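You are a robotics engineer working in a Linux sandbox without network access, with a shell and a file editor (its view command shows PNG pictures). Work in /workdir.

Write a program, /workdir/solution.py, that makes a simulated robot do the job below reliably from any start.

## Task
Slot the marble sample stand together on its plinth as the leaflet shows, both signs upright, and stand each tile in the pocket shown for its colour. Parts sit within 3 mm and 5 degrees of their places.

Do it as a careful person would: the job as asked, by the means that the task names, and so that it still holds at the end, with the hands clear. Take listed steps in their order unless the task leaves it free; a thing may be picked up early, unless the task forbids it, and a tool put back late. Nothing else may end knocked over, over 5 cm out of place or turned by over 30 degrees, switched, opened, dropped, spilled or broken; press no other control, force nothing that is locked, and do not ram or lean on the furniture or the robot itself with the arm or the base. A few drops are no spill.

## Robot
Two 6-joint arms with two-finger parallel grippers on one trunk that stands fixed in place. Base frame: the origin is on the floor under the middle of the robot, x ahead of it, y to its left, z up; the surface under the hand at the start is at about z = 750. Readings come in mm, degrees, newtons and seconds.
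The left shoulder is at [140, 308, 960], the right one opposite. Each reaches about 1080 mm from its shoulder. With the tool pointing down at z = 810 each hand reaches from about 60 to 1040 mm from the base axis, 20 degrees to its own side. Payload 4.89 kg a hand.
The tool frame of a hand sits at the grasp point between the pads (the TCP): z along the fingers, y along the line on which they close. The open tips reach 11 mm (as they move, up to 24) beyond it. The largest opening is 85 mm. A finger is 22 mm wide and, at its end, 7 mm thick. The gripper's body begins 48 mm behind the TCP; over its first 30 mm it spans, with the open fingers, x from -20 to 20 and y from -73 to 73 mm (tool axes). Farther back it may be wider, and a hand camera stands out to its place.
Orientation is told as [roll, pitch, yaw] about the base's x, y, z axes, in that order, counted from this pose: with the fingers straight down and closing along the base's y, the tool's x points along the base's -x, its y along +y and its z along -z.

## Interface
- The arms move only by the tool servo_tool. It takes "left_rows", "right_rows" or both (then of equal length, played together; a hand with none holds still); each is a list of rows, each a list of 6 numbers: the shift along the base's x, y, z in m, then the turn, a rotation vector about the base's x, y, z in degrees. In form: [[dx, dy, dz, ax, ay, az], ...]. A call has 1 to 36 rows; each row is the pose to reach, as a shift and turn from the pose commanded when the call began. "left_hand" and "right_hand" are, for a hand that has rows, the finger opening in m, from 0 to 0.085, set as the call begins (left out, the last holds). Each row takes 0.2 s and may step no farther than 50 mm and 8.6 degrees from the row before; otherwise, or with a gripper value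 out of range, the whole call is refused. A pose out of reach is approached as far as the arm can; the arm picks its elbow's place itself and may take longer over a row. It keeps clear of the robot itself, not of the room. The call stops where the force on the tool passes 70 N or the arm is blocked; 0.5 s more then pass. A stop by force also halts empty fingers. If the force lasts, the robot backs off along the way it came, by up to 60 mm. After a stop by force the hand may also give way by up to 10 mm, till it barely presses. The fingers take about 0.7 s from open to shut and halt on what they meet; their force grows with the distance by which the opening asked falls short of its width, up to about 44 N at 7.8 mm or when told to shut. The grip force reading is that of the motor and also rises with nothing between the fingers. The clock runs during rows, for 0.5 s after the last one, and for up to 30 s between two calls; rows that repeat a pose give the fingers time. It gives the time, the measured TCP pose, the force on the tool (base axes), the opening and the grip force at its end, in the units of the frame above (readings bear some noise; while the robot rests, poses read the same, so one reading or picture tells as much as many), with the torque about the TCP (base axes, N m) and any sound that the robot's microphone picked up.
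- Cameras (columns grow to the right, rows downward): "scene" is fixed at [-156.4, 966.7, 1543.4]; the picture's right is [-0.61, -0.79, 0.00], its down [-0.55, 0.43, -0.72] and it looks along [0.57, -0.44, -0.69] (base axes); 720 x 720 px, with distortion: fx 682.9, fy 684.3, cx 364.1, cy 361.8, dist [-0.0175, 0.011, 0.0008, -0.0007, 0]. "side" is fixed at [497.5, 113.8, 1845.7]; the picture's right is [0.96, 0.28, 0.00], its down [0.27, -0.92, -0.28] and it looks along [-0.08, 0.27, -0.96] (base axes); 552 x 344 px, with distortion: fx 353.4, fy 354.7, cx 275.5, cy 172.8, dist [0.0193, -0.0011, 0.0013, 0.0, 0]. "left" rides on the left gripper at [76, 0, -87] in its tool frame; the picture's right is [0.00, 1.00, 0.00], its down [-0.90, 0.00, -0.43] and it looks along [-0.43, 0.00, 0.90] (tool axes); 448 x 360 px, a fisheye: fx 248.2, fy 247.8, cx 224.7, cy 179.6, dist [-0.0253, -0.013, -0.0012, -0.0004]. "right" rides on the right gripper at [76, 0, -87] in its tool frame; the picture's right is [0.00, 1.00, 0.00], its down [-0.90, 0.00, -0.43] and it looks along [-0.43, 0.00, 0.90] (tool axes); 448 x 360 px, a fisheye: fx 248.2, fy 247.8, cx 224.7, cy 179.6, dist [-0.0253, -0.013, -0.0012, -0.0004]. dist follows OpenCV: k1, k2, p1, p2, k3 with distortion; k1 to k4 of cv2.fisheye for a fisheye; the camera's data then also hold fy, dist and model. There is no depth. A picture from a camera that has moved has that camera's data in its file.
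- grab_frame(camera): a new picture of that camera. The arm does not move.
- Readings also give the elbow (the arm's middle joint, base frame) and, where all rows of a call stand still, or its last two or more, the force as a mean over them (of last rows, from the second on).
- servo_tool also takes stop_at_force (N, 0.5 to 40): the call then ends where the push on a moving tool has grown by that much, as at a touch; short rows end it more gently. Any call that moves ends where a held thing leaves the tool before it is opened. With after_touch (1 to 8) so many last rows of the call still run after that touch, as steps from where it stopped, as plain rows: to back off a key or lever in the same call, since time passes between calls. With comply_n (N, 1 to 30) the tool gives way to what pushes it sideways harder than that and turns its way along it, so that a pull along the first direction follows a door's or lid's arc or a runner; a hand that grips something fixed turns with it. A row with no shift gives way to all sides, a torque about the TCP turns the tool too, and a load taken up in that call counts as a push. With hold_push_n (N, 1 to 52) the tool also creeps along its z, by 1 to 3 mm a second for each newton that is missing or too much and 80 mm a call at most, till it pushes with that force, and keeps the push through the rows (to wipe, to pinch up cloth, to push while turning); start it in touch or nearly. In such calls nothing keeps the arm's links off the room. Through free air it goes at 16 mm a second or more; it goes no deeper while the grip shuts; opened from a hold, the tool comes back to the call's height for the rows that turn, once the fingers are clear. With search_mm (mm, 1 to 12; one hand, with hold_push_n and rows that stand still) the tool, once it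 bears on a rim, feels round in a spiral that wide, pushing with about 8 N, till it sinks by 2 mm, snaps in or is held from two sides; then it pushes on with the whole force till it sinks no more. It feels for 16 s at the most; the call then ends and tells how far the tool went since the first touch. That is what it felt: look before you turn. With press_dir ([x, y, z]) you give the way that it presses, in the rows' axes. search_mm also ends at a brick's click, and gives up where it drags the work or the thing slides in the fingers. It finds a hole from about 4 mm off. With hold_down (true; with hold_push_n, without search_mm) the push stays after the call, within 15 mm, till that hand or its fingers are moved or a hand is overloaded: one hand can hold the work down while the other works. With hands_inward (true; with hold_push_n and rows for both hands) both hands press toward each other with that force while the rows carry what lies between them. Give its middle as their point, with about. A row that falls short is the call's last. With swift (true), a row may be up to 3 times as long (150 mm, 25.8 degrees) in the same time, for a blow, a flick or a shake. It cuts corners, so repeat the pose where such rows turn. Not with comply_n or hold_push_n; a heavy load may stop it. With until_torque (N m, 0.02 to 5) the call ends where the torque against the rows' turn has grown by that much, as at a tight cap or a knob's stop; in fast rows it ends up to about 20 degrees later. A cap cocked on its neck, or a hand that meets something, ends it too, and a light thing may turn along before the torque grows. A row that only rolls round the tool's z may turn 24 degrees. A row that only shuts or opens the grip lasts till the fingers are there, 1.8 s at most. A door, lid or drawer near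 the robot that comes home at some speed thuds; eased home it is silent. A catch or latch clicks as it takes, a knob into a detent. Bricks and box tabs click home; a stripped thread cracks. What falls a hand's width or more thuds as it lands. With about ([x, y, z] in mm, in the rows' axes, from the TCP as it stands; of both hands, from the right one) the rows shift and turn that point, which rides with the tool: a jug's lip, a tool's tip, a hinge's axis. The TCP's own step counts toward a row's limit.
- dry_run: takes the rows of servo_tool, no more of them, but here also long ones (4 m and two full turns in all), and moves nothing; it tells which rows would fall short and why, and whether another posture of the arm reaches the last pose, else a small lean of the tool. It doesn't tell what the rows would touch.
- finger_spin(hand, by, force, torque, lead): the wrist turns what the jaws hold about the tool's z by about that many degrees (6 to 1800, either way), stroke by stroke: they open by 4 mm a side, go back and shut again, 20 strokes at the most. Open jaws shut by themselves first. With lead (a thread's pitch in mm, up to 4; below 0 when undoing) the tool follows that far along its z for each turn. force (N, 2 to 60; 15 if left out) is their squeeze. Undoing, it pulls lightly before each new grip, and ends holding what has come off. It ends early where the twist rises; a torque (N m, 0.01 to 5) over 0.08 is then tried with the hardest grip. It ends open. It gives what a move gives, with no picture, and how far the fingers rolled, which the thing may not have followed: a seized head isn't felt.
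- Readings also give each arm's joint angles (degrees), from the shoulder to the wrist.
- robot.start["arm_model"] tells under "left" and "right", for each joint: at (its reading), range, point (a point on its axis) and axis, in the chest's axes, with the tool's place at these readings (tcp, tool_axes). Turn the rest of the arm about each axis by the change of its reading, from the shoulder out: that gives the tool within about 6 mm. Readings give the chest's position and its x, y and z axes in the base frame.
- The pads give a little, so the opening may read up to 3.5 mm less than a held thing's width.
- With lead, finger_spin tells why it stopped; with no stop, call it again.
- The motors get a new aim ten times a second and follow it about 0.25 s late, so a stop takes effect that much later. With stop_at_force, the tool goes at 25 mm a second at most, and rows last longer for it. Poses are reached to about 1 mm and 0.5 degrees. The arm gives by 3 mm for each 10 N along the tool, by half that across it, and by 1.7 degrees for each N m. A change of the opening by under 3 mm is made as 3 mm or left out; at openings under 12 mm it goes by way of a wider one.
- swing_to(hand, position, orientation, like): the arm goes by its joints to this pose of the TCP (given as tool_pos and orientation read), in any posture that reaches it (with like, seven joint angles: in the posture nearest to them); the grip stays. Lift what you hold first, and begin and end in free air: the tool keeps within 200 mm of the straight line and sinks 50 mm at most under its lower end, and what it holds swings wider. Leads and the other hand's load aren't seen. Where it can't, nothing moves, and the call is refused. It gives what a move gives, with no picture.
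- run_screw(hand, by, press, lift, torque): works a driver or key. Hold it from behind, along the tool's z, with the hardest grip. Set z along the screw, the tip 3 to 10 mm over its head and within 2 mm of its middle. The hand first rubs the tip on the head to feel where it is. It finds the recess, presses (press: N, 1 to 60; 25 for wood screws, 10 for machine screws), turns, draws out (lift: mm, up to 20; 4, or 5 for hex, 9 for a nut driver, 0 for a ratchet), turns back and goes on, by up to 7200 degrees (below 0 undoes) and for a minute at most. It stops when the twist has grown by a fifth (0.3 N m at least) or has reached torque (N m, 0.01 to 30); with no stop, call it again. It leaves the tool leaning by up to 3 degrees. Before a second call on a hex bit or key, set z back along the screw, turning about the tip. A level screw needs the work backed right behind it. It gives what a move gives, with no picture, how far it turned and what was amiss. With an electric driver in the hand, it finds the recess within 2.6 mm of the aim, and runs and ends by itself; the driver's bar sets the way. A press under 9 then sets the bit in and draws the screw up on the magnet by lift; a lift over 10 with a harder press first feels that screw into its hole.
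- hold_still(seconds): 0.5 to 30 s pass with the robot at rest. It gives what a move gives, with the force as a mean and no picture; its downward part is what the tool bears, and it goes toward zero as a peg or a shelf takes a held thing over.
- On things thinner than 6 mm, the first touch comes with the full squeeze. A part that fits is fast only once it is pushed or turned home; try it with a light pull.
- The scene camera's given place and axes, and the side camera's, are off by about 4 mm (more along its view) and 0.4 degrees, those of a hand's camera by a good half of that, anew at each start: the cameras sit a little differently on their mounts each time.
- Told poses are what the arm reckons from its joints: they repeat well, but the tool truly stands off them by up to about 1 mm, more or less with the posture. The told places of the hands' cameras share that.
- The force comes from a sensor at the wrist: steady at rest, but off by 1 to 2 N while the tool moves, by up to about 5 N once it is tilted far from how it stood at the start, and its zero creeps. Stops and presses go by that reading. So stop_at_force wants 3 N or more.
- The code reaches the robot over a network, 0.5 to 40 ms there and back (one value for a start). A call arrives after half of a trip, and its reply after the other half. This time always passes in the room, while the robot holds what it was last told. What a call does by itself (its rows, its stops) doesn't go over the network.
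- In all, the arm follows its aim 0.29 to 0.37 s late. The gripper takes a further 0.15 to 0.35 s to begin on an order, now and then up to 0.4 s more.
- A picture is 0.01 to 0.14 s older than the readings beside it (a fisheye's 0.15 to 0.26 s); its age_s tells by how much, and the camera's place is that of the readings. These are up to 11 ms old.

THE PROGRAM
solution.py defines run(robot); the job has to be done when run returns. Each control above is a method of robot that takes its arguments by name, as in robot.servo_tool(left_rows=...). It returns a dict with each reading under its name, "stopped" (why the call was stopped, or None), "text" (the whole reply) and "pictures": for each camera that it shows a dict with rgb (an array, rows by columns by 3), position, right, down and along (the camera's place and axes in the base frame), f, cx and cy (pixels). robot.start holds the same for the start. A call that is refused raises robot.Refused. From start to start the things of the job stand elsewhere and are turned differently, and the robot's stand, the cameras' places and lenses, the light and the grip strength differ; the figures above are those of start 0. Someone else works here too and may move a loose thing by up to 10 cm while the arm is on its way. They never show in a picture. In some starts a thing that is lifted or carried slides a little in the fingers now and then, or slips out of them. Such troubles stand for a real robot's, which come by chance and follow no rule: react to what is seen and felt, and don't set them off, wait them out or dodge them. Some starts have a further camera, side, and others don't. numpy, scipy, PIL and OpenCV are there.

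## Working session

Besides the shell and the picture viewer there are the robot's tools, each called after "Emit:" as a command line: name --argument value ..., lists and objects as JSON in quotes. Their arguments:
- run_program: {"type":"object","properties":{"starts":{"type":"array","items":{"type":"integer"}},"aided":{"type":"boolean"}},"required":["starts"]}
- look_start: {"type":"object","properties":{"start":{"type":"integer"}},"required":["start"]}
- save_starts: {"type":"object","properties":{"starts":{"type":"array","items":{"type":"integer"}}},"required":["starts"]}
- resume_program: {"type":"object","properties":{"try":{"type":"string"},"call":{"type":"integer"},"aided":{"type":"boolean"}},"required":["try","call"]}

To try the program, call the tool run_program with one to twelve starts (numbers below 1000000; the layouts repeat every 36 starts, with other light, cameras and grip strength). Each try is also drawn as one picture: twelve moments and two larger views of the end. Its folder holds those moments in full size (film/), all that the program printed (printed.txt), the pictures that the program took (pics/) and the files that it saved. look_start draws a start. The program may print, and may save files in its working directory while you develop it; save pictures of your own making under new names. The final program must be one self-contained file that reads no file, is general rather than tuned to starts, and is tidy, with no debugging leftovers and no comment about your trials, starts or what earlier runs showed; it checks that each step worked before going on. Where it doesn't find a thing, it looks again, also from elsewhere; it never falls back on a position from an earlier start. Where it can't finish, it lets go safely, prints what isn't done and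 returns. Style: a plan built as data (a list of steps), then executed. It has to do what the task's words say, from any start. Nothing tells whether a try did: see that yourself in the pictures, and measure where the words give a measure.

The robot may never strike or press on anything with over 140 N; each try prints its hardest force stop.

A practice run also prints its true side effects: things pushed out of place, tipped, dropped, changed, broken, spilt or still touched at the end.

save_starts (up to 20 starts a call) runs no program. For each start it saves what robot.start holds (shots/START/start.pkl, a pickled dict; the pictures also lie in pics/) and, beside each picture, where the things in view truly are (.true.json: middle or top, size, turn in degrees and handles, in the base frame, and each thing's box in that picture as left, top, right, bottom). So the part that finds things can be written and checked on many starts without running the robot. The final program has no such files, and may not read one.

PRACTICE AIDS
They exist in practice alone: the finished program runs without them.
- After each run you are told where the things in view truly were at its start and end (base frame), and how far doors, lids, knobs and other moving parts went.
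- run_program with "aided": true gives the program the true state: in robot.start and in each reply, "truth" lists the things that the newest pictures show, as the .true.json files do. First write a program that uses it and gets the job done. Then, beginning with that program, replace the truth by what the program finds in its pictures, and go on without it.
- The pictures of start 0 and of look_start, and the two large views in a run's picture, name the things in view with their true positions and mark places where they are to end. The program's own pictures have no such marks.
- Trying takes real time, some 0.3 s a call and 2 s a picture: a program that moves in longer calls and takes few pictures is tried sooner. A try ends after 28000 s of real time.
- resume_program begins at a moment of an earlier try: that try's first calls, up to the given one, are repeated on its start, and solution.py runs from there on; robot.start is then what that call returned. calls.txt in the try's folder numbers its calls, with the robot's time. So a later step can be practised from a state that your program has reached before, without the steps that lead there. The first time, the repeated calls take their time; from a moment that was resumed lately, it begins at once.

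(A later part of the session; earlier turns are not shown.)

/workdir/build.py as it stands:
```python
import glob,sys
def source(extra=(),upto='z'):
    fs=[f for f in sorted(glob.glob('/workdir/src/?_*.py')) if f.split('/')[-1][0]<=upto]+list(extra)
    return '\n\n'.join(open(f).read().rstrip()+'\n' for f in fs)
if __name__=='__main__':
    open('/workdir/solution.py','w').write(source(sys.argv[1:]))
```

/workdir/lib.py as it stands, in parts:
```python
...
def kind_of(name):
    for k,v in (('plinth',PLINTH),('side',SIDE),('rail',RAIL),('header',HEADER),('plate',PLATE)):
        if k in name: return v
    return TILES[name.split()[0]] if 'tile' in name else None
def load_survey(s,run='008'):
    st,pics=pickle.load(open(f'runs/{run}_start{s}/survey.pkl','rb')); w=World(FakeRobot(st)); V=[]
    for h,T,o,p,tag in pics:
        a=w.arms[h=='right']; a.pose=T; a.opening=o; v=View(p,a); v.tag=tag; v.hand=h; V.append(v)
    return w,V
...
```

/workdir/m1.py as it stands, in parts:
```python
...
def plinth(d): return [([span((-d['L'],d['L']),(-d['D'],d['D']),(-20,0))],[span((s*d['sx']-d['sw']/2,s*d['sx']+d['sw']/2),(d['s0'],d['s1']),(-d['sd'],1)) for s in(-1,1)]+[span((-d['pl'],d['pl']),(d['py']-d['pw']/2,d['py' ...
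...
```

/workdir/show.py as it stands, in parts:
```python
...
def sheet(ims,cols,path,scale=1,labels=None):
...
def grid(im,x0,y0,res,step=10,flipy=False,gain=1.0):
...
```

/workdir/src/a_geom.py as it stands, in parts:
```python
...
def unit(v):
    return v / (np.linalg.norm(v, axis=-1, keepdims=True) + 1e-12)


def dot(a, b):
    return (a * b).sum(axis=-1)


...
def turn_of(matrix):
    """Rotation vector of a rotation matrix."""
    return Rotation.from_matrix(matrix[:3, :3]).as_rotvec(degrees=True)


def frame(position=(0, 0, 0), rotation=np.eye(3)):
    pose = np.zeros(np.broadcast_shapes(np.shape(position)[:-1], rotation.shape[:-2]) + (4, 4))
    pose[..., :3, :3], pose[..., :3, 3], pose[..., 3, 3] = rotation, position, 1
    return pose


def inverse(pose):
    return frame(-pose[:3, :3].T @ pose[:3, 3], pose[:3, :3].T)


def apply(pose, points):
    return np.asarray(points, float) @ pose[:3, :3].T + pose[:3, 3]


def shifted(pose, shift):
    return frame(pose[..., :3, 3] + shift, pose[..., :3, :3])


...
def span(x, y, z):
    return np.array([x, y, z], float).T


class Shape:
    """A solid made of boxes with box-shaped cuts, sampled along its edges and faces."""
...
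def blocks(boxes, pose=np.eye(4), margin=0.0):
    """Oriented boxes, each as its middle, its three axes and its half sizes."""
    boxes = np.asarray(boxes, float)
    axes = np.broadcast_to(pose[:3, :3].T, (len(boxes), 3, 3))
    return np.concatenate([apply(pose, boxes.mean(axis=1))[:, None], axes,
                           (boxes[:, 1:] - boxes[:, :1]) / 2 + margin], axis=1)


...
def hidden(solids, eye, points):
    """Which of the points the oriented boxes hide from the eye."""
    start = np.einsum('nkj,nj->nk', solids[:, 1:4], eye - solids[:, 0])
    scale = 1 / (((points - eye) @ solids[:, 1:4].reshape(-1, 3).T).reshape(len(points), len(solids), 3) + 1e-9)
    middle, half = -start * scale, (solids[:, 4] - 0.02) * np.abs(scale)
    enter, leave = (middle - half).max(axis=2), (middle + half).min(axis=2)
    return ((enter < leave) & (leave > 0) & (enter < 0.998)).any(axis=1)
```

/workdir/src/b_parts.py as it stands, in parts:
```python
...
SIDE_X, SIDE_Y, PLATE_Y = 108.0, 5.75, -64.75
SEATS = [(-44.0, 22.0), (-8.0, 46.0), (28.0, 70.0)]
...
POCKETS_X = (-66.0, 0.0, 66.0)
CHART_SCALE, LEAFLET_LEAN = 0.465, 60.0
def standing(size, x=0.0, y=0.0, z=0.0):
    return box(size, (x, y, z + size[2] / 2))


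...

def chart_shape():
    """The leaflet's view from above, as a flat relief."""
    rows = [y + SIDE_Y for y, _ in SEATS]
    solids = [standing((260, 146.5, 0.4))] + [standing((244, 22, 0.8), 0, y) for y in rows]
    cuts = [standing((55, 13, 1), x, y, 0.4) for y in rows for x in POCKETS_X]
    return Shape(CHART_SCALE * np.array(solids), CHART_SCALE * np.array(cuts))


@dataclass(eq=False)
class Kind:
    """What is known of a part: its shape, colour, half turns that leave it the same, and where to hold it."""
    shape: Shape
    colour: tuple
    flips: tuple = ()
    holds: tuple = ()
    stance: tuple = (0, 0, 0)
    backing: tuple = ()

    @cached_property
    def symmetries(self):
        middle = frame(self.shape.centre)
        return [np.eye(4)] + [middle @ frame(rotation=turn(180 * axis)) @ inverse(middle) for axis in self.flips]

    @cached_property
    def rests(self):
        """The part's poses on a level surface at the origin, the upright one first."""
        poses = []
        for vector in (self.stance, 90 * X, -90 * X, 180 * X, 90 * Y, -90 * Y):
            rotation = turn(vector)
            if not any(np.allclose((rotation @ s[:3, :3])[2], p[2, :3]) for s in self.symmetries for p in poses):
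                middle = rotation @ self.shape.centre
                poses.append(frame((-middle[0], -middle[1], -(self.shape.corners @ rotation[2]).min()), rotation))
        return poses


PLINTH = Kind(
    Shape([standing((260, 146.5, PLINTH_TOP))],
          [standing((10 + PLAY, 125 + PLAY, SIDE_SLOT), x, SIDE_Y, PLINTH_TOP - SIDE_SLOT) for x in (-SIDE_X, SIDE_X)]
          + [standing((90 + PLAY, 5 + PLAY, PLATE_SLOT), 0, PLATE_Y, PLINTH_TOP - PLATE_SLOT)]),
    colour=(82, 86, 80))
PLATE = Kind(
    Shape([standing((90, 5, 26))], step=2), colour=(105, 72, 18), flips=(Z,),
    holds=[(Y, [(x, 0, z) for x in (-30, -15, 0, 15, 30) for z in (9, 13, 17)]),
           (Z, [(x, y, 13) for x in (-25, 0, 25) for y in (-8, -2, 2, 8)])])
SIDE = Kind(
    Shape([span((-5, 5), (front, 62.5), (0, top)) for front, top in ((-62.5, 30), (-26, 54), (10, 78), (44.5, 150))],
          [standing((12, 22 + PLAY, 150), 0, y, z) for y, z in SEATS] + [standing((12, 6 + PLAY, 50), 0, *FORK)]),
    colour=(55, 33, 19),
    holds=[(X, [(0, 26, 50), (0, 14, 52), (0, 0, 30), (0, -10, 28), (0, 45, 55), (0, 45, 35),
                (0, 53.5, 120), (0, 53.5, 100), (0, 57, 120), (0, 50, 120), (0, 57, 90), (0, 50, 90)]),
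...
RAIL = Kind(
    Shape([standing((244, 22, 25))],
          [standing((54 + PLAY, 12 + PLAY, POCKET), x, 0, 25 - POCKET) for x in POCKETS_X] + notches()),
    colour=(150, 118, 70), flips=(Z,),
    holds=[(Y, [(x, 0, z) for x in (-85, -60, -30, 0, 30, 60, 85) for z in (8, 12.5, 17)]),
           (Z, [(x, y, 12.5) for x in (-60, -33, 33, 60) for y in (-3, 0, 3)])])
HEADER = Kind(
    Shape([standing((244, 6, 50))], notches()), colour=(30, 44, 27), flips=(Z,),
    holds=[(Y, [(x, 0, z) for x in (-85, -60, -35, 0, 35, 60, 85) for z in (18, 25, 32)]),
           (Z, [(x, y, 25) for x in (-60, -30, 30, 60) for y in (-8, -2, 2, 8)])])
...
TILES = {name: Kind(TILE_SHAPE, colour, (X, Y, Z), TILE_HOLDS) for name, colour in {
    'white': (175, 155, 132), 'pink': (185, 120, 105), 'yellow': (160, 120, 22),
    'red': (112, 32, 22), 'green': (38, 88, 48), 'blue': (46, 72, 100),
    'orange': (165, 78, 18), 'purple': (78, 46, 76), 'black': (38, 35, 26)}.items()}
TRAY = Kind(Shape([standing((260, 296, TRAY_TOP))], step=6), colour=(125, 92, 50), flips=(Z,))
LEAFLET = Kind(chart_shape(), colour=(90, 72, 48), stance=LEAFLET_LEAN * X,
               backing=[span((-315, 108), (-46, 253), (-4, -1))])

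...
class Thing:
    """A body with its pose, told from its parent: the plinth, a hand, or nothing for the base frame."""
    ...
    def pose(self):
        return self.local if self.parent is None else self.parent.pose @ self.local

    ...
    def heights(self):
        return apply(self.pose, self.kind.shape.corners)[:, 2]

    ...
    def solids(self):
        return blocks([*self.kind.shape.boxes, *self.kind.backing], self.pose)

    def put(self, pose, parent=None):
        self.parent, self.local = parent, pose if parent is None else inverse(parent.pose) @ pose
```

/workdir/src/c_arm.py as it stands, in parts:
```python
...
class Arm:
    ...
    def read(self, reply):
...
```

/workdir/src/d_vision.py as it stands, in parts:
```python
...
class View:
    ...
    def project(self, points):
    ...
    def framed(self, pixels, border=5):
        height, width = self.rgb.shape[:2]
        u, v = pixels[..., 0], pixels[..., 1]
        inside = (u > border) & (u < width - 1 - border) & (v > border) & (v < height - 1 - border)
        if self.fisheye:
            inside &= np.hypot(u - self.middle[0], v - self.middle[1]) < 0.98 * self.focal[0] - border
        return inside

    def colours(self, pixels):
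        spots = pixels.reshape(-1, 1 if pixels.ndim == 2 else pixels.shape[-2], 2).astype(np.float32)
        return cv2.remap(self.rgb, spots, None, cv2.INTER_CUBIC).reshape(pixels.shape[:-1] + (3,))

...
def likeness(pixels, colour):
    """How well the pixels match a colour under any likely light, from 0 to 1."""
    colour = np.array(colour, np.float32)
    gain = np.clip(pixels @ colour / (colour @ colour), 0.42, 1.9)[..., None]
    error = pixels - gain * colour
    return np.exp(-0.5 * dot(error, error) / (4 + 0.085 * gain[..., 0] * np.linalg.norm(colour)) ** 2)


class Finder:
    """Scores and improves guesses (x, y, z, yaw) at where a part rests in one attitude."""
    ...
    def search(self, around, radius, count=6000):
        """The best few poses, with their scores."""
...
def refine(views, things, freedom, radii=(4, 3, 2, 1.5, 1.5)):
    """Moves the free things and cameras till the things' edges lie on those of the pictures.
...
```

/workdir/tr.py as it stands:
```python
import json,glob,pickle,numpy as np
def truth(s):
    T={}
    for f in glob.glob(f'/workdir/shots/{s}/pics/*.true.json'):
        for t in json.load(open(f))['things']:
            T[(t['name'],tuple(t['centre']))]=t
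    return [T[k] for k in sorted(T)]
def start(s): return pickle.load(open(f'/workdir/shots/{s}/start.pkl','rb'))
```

```bash
cd /workdir && cat >> lib.py <<'E'
def calibrated(s):
    w,V=load_survey(s); ov=[v for v in V if v.tag in('over','cal')]
    r=max(Finder(PLINTH,PLINTH.rests[0],ov,[750.],w.random).search(np.array([500,200,0]),1000),key=lambda x:x[0]); w.plinth.put(r[1])
    free={w.plinth:np.array([5,5,.3,.1,.1,3])}; w.plinth.local[2,3]=750
    for a in w.arms: free[a.camera]=np.array([2.5,2.5,2.5,.25,.25,.25])
    refine(V,[w.plinth],free); return w,V
def room(s):
    T={t['name']:np.array(t['centre'],float) for t in tr.truth(s)}
    a,b=T['red marble tile'],T['white marble tile']; ex=unit((b-a)*(1,1,0)); ey=np.cross(Z,ex)
    return frame((a+b)/2*(1,1,0)+750*Z,np.array([ex,ey,Z]).T)
def rect(v,T,xs,ys,res):
    x=np.arange(*xs,res); y=np.arange(ys[1],ys[0],-res)
    P=np.stack(np.broadcast_arrays(x[None],y[:,None],0.),-1); px=v.project(apply(T,P))
    return np.clip(v.colours(px)*v.framed(px)[...,None],0,255).astype(np.uint8)
E
cat > _a.py <<'E'
from lib import *
from show import grid
ims=[]
for s in (0,1,2,16):
    w,V=calibrated(s); F=room(s); c=w.plinth.centre
    lv=[v for v in V if v.tag in('leaf',)]; ov=[v for v in V if v.tag in('leaf','over','cal')]
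    r=max(Finder(LEAFLET,LEAFLET.rests[0],lv,[763.],w.random).search(c+F[:3,1]*190+F[:3,0]*100,70),key=lambda x:x[0])
    w.leaflet.put(r[1]); q=refine(ov,[w.leaflet],{w.leaflet:np.array([5,5,5,3,3,3])},(4,3,3,2,1.5,1.5))
    L=inverse(F)@w.leaflet.pose; print(s,r[0],q[w.leaflet],L[:3,3],turn_of(L),apply(inverse(F),c))
    v=[v for v in V if v.tag=='over'][1] if s!=0 else lv[0]
    ims.append(grid(rect(lv[0],w.leaflet.pose,(-335,130),(-65,275),.65),-335,275,.65,20,True,1.2))
sheet(ims,2,'v/a.png')
E
python _a.py 2>&1 | sed 's/array//g; s/np.float64//g'
```

```text
0 0.46785167107434655 ((0.3154750005258847), (16.333410655999305)) [114.46 161.73  44.2 ] [   1.44  -89.3  -154.68] [ -8.01 -22.31   9.98]
1 0.45888796893465494 ((0.2540826899461664), (31.8107757165818)) [ 74.13 137.37  41.73] [   1.86  -88.49 -153.58] [ -0.92 -30.37   9.83]
2 0.49581841662966514 ((0.45028574609075495), (27.03510013249268)) [109.1 179.9  44.6] [  7.19  86.23 149.47] [ 7.67  7.27 10.14]
16 0.40517690083683056 (0.0, 0.0) [ 58.45 176.31  40.46] [  1.35  89.25 154.58] [ 32.01 -10.43   9.71]
```

View /workdir/v/a.png

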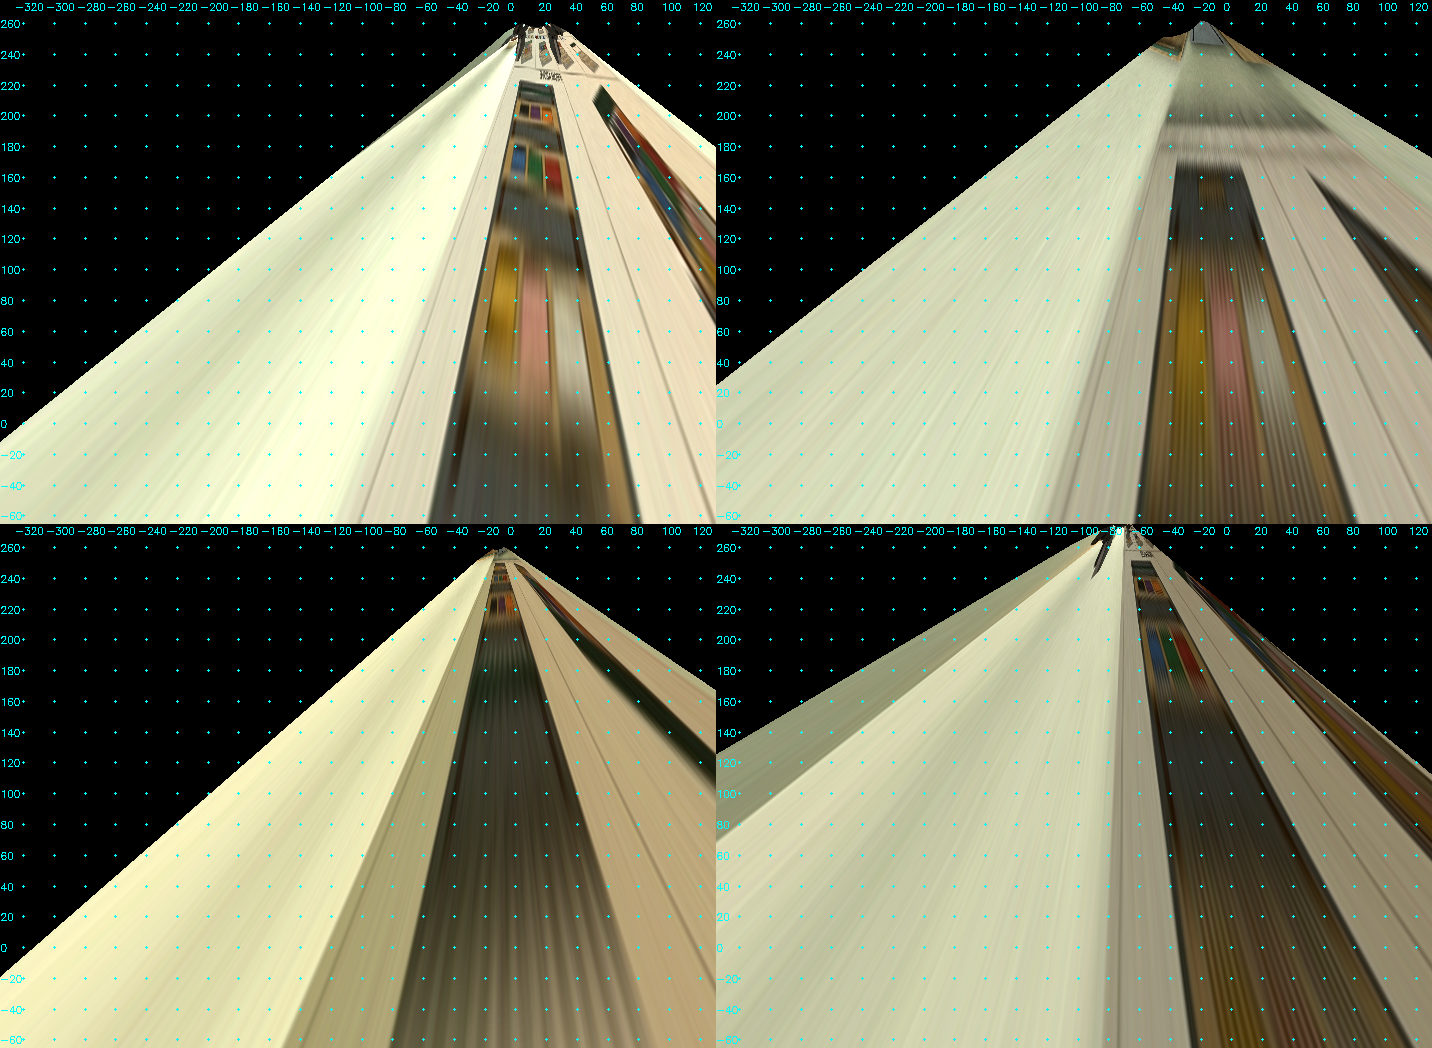

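```bash
cd /workdir && python - <<'E'
s=open('src/b_parts.py').read()
a=s.index('def chart_shape():'); b=s.index('@dataclass(eq=False)\nclass Kind')
s=s[:a]+'''def leaflet_shape():
    """The sheet, with its view from above as a flat relief whose middle is the origin."""
    rows = [y + SIDE_Y for y, _ in SEATS]
    chart = [standing((260, 146.5, 0.4))] + [standing((244, 22, 0.8), 0, y) for y in rows]
    tiles = [standing((55, 13, 1), x, y, 0.4) for y in rows for x in POCKETS_X]
    return Shape([span((-314, 106), (-45, 252), (-0.5, 0)), *CHART_SCALE * np.array(chart)], CHART_SCALE * np.array(tiles))


'''+s[b:]
s=s.replace('''LEAFLET = Kind(chart_shape(), colour=(90, 72, 48), stance=LEAFLET_LEAN * X,
               backing=[span((-315, 108), (-46, 253), (-4, -1))])''','''LEAFLET = Kind(leaflet_shape(), colour=(150, 132, 108), stance=LEAFLET_LEAN * X)''')
s=s.replace("    backing: tuple = ()\n","").replace("blocks([*self.kind.shape.boxes, *self.kind.backing], self.pose)","blocks(self.kind.shape.boxes, self.pose)")
open('src/b_parts.py','w').write(s)
E
cat > _a.py <<'E'
from lib import *
from show import grid
ims=[]
for s in (0,1,2,3,6,16,27,30):
    w,V=calibrated(s); F=room(s); c=w.plinth.centre
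    lv=[v for v in V if v.tag in('leaf',)]; ov=[v for v in V if v.tag in('over',)]
    t0=time.time(); R=sorted(Finder(LEAFLET,LEAFLET.rests[0],ov,[751.],w.random).search(c,450),key=lambda x:-x[0]); r=R[0]
    w.leaflet.put(r[1]); L0=inverse(F)@r[1]; q=refine(ov+lv,[w.leaflet],{w.leaflet:np.array([5,5,2,2,2,3])},(4,3,3,2,1.5,1.5))
    L=inverse(F)@w.leaflet.pose; print(s,np.array([x[0] for x in R[:3]]),L0[:3,3],np.array(q[w.leaflet]),L[:3,3],turn_of(L),round(time.time()-t0,1))
    ims.append(grid(rect(lv[0],w.leaflet.pose,(-335,130),(-65,275),.65),-335,275,.65,20,True,1.2))
sheet(ims[:4],2,'v/a.png')
E
python _a.py 2>&1 | sed 's/array//g; s/np.float64//g'
```

```text
0 [0.44 0.42 0.38] [105.49 187.24  41.57] [   0.79 3516.41] [101.92 182.99  47.69] [59.58  0.01  4.34] 0.5
1 [0.42 0.4  0.39] [ 71.56 154.05  37.73] [   0.75 2901.56] [ 71.72 148.37  48.23] [60.73  0.78  2.29] 0.5
2 [0.44 0.4  0.36] [107.36 149.57  37.22] [   0.73 3294.89] [110.88 148.28  39.23] [58.21 -4.72 -7.57] 0.4
3 [0.34 0.3  0.29] [100.67 168.47  38.56] [   0.68 3389.94] [ 98.98 164.78  44.11] [58.83 -1.21  1.74] 0.5
6 [0.46 0.45 0.42] [ 64.33 165.27  38.8 ] [   0.75 3301.36] [ 66.26 164.51  40.99] [58.94 -0.14  1.3 ] 0.5
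16 [0.47 0.45 0.45] [ 35.61 190.59  43.22] [   0.76 3318.94] [ 34.67 188.75  44.96] [59.92 -1.25 -1.19] 0.4
27 [0.35 0.32 0.3 ] [174.96 150.58  43.06] [   0.73 2697.96] [175.32 149.    45.36] [59.92 -0.07  0.28] 0.5
30 [0.41 0.38 0.38] [ 35.93 155.02  40.71] [   0.76 2888.5 ] [ 36.39 150.31  49.53] [60.74  1.44  2.83] 0.5
```

View /workdir/v/a.png

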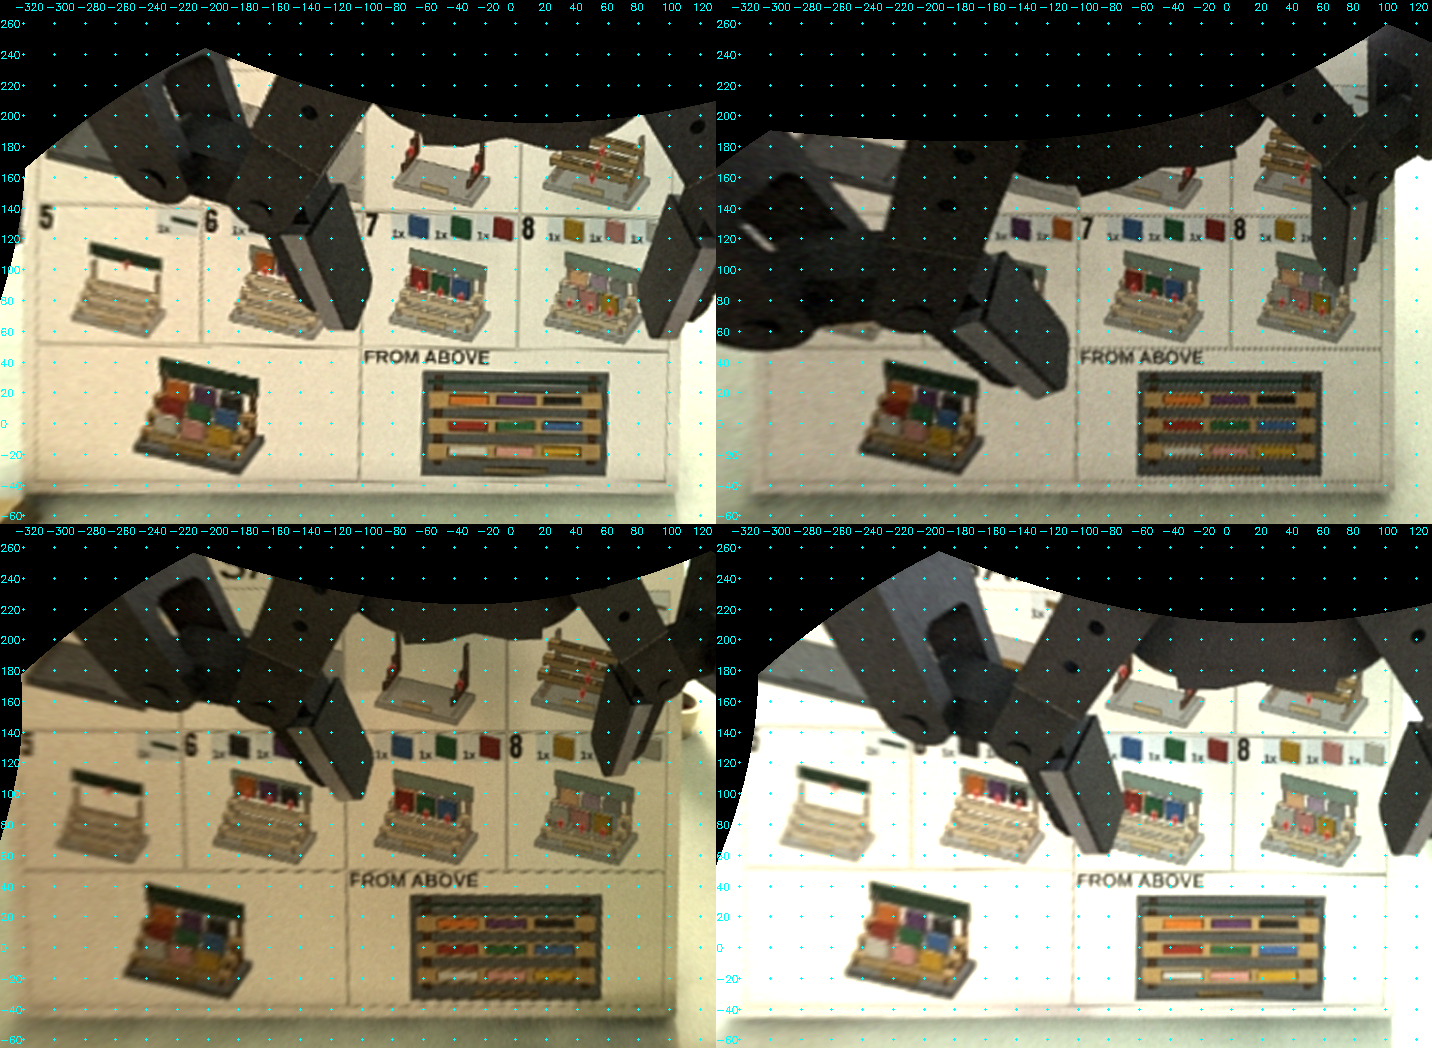

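```bash
cd /workdir && cat > _b.py <<'E'
from lib import *
def faces(thing,views,others):
    solids=np.vstack([t.solids for t in [thing]+others]); sh=thing.kind.shape
    P=apply(thing.pose,sh.skin); N=sh.skin_normals@thing.pose[:3,:3].T; out=[]
    for v in views:
        px=v.project(P); f=dot(N,unit(v.eye-P)); ok=np.flatnonzero(v.framed(px)&(f>.25))
        if not len(ok): continue
        ok=ok[~hidden(np.vstack([solids,v.fingers]),v.eye,P[ok])]
        if len(ok): out.append(np.column_stack([v.colours(px[ok]),f[ok]*(v.focal[0]/np.linalg.norm(v.eye-P[ok],axis=1))**2,N[ok,2]]))
    return np.vstack(out) if out else np.zeros((0,5))
if __name__=='__main__':
  for s in map(int,sys.argv[1:]):
    w,V=calibrated(s); c=w.plinth.centre; T=tr.truth(s); F=room(s)
    print('start',s)
    for side in(-1,1):
        mid=apply(F,(side*300,0,0))
        vs=[v for v in V if v.tag=='over' or (v.tag=='tray' and (apply(inverse(F),v.eye)[0])*side>0)]
        t0=time.time()
        for name,kind in [('plate',PLATE),('header',HEADER),('side',SIDE),('rail',RAIL)]+list(TILES.items()):
            res=[]
            for ri,rest in enumerate(kind.rests[:2] if kind is RAIL else kind.rests[:1]):
                for sc,P in Finder(kind,rest,vs,[750.,762.] if kind is RAIL else [754.],w.random).search(mid,290):
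                    if sc>.1: res.append((sc,ri,P))
            res.sort(key=lambda x:-x[0]); o=[]; seen=[]
            for sc,ri,P in res[:8]:
                t=Thing(name,kind,P.copy()); floor=Thing('f',Kind(Shape([span((-1e3,1e3),(-1e3,1e3),(-5,0))],step=1e3),(0,0,0)),frame((500,200,max(750,t.heights.min()-1) if kind is RAIL else 762)))
                q=refine(vs,[t,floor],{t:np.array([3,3,2,3,3,3])},(3,2,1.5,1.5))[t]
                f=faces(t,vs,[floor]); col=(likeness(f[:,:3],kind.colour)*f[:,3]).sum()/(f[:,3].sum()+1e-6)
                e=min([np.linalg.norm(t.centre-x['centre']) for x in T if kind_of(x['name']) is kind] or [-1])
                if any(np.linalg.norm(t.centre-p)<3 and r==ri for p,r in seen): continue
                seen.append((t.centre,ri))
                o.append(f'[{ri} s{sc:.2f} e{q[0]:.2f} c{col:.2f} d{e:.0f}'+(' rgb%d,%d,%d'%tuple(np.median(f[:,:3],axis=0)) if e<4 and len(f) and len(o)==0 else '')+']')
            if o: print(' ',side,name,' '.join(o[:4 if kind is RAIL else 2]))
        print(' t',round(time.time()-t0,1))
E
python _b.py 0 1
```

```text
start 0
  -1 plate [0 s0.28 e0.51 c0.32 d-1 rgb52,40,17] [0 s0.28 e0.54 c0.32 d-1]
  -1 header [0 s0.16 e0.51 c0.16 d608] [0 s0.16 e0.51 c0.16 d587]
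  -1 side [0 s0.37 e0.75 c0.67 d2 rgb100,65,38] [0 s0.22 e0.56 c0.58 d205]
  -1 rail [0 s0.50 e0.85 c0.74 d1 rgb93,78,45] [0 s0.46 e0.81 c0.74 d3] [1 s0.46 e0.84 c0.79 d2] [0 s0.45 e0.76 c0.74 d8]
  -1 white [0 s0.51 e0.79 c0.77 d534] [0 s0.30 e0.44 c0.84 d356]
  -1 pink [0 s0.48 e0.78 c0.64 d2 rgb225,171,156] [0 s0.39 e0.68 c0.66 d4]
  -1 yellow [0 s0.16 e0.48 c0.12 d470] [0 s0.15 e0.33 c0.34 d920]
  -1 red [0 s0.26 e0.70 c0.29 d2 rgb118,48,27] [0 s0.13 e0.42 c0.33 d362]
  -1 green [0 s0.11 e0.75 c0.08 d431] [0 s0.10 e0.58 c0.08 d445]
  -1 blue [0 s0.50 e0.80 c0.74 d2 rgb74,105,150] [0 s0.25 e0.47 c0.53 d17]
  -1 orange [0 s0.27 e0.70 c0.28 d533] [0 s0.22 e0.43 c0.83 d879]
  -1 purple [0 s0.13 e0.76 c0.09 d397] [0 s0.12 e0.71 c0.08 d392]
  -1 black [0 s0.50 e0.86 c0.77 d1 rgb48,50,40] [0 s0.38 e0.68 c0.73 d10]
 t 7.1
  1 plate [0 s0.49 e0.89 c0.69 d-1 rgb87,63,18] [0 s0.23 e0.35 c0.51 d-1]
  1 header [0 s0.43 e0.81 c0.51 d4 rgb52,54,32] [0 s0.37 e0.76 c0.46 d6]
  1 side [0 s0.36 e0.67 c0.79 d1 rgb55,38,20] [0 s0.20 e0.38 c0.52 d93]
  1 rail [0 s0.55 e0.90 c0.63 d1 rgb146,126,79] [1 s0.39 e0.39 c0.64 d28] [1 s0.38 e0.52 c0.60 d12] [1 s0.38 e0.66 c0.58 d3]
  1 white [0 s0.50 e0.87 c0.77 d2 rgb145,132,110] [0 s0.32 e0.56 c0.79 d220]
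  1 pink [0 s0.29 e0.75 c0.45 d460] [0 s0.27 e0.70 c0.44 d457]
  1 yellow [0 s0.46 e0.89 c0.63 d2 rgb216,180,49] [0 s0.33 e0.88 c0.33 d62]
  1 red [0 s0.14 e0.87 c0.06 d532]
  1 green [0 s0.38 e0.72 c0.67 d2 rgb52,105,67] [0 s0.11 e0.33 c0.14 d32]
  1 orange [0 s0.36 e0.88 c0.41 d2 rgb134,72,23] [0 s0.16 e0.40 c0.38 d291]
  1 purple [0 s0.41 e0.79 c0.72 d2 rgb104,74,113]
  1 black [0 s0.26 e0.63 c0.43 d424] [0 s0.25 e0.57 c0.43 d542]
 t 7.1
start 1
  -1 plate [0 s0.29 e0.50 c0.45 d-1 rgb49,38,17] [0 s0.28 e0.66 c0.24 d-1]
  -1 header [0 s0.15 e0.45 c0.10 d461] [0 s0.13 e0.44 c0.11 d438]
  -1 side [0 s0.39 e0.63 c0.81 d2 rgb64,42,25] [0 s0.32 e0.50 c0.79 d100]
  -1 rail [0 s0.60 e0.87 c0.75 d2 rgb99,83,50] [0 s0.57 e0.81 c0.65 d2] [1 s0.45 e0.49 c0.72 d12] [1 s0.45 e0.41 c0.72 d17]
  -1 white [0 s0.50 e0.80 c0.72 d541] [0 s0.28 e0.35 c0.94 d468]
  -1 pink [0 s0.52 e0.80 c0.77 d1 rgb169,126,112] [0 s0.37 e0.66 c0.64 d201]
  -1 yellow [0 s0.17 e0.35 c0.17 d766] [0 s0.16 e0.53 c0.14 d765]
  -1 red [0 s0.25 e0.65 c0.40 d2 rgb100,39,23] [0 s0.12 e0.30 c0.24 d362]
  -1 green [0 s0.12 e0.48 c0.10 d437] [0 s0.11 e0.49 c0.08 d439]
  -1 blue [0 s0.47 e0.77 c0.76 d2 rgb54,69,93] [0 s0.16 e0.40 c0.52 d18]
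  -1 orange [0 s0.22 e0.65 c0.29 d538] [0 s0.19 e0.36 c0.66 d899]
  -1 purple [0 s0.14 e0.63 c0.10 d405] [0 s0.14 e0.50 c0.11 d404]
  -1 black [0 s0.47 e0.70 c0.83 d2 rgb42,42,34] [0 s0.27 e0.57 c0.25 d268]
 t 7.6
  1 plate [0 s0.45 e0.87 c0.71 d-1 rgb76,57,19] [0 s0.34 e0.79 c0.62 d-1]
  1 header [0 s0.43 e0.83 c0.51 d3 rgb42,43,25] [0 s0.39 e0.82 c0.48 d17]
  1 side [0 s0.36 e0.70 c0.80 d1 rgb45,31,15] [0 s0.20 e0.43 c0.60 d91]
  1 rail [0 s0.47 e0.82 c0.69 d1 rgb139,120,77] [1 s0.42 e0.44 c0.74 d12] [1 s0.41 e0.44 c0.72 d13] [1 s0.41 e0.53 c0.73 d4]
  1 white [0 s0.49 e0.88 c0.77 d1 rgb114,109,89] [0 s0.29 e0.36 c0.78 d184]
  1 pink [0 s0.26 e0.59 c0.41 d416] [0 s0.24 e0.50 c0.18 d550]
  1 yellow [0 s0.43 e0.85 c0.62 d1 rgb170,145,40] [0 s0.31 e0.88 c0.31 d61]
  1 red [0 s0.17 e0.88 c0.10 d537]
  1 green [0 s0.36 e0.69 c0.70 d1 rgb46,89,57]
  1 orange [0 s0.37 e0.89 c0.44 d2 rgb103,56,18] [0 s0.17 e0.48 c0.41 d267]
  1 purple [0 s0.40 e0.73 c0.75 d1 rgb84,60,92]
  1 black [0 s0.29 e0.64 c0.65 d381] [0 s0.29 e0.63 c0.53 d353]
 t 7.1
```

```bash
cd /workdir && cat > _a.py <<'E'
from lib import *
from show import grid
ims=[]
for s in (1,6):
    w,V=calibrated(s); F=room(s)
    for side in(-1,1):
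        v=[v for v in V if v.tag=='tray' and (apply(inverse(F),v.eye)[0])*side>0][0 if side<0 else -1]
        ims.append(grid(rect(v,shifted(F,12*Z),(side*300-190,side*300+190),(-260,140),.62),side*300-190,140,.62,20,True,1.2))
sheet(ims,2,'v/a.png')
E
python _a.py
```

```text
(no output)
```

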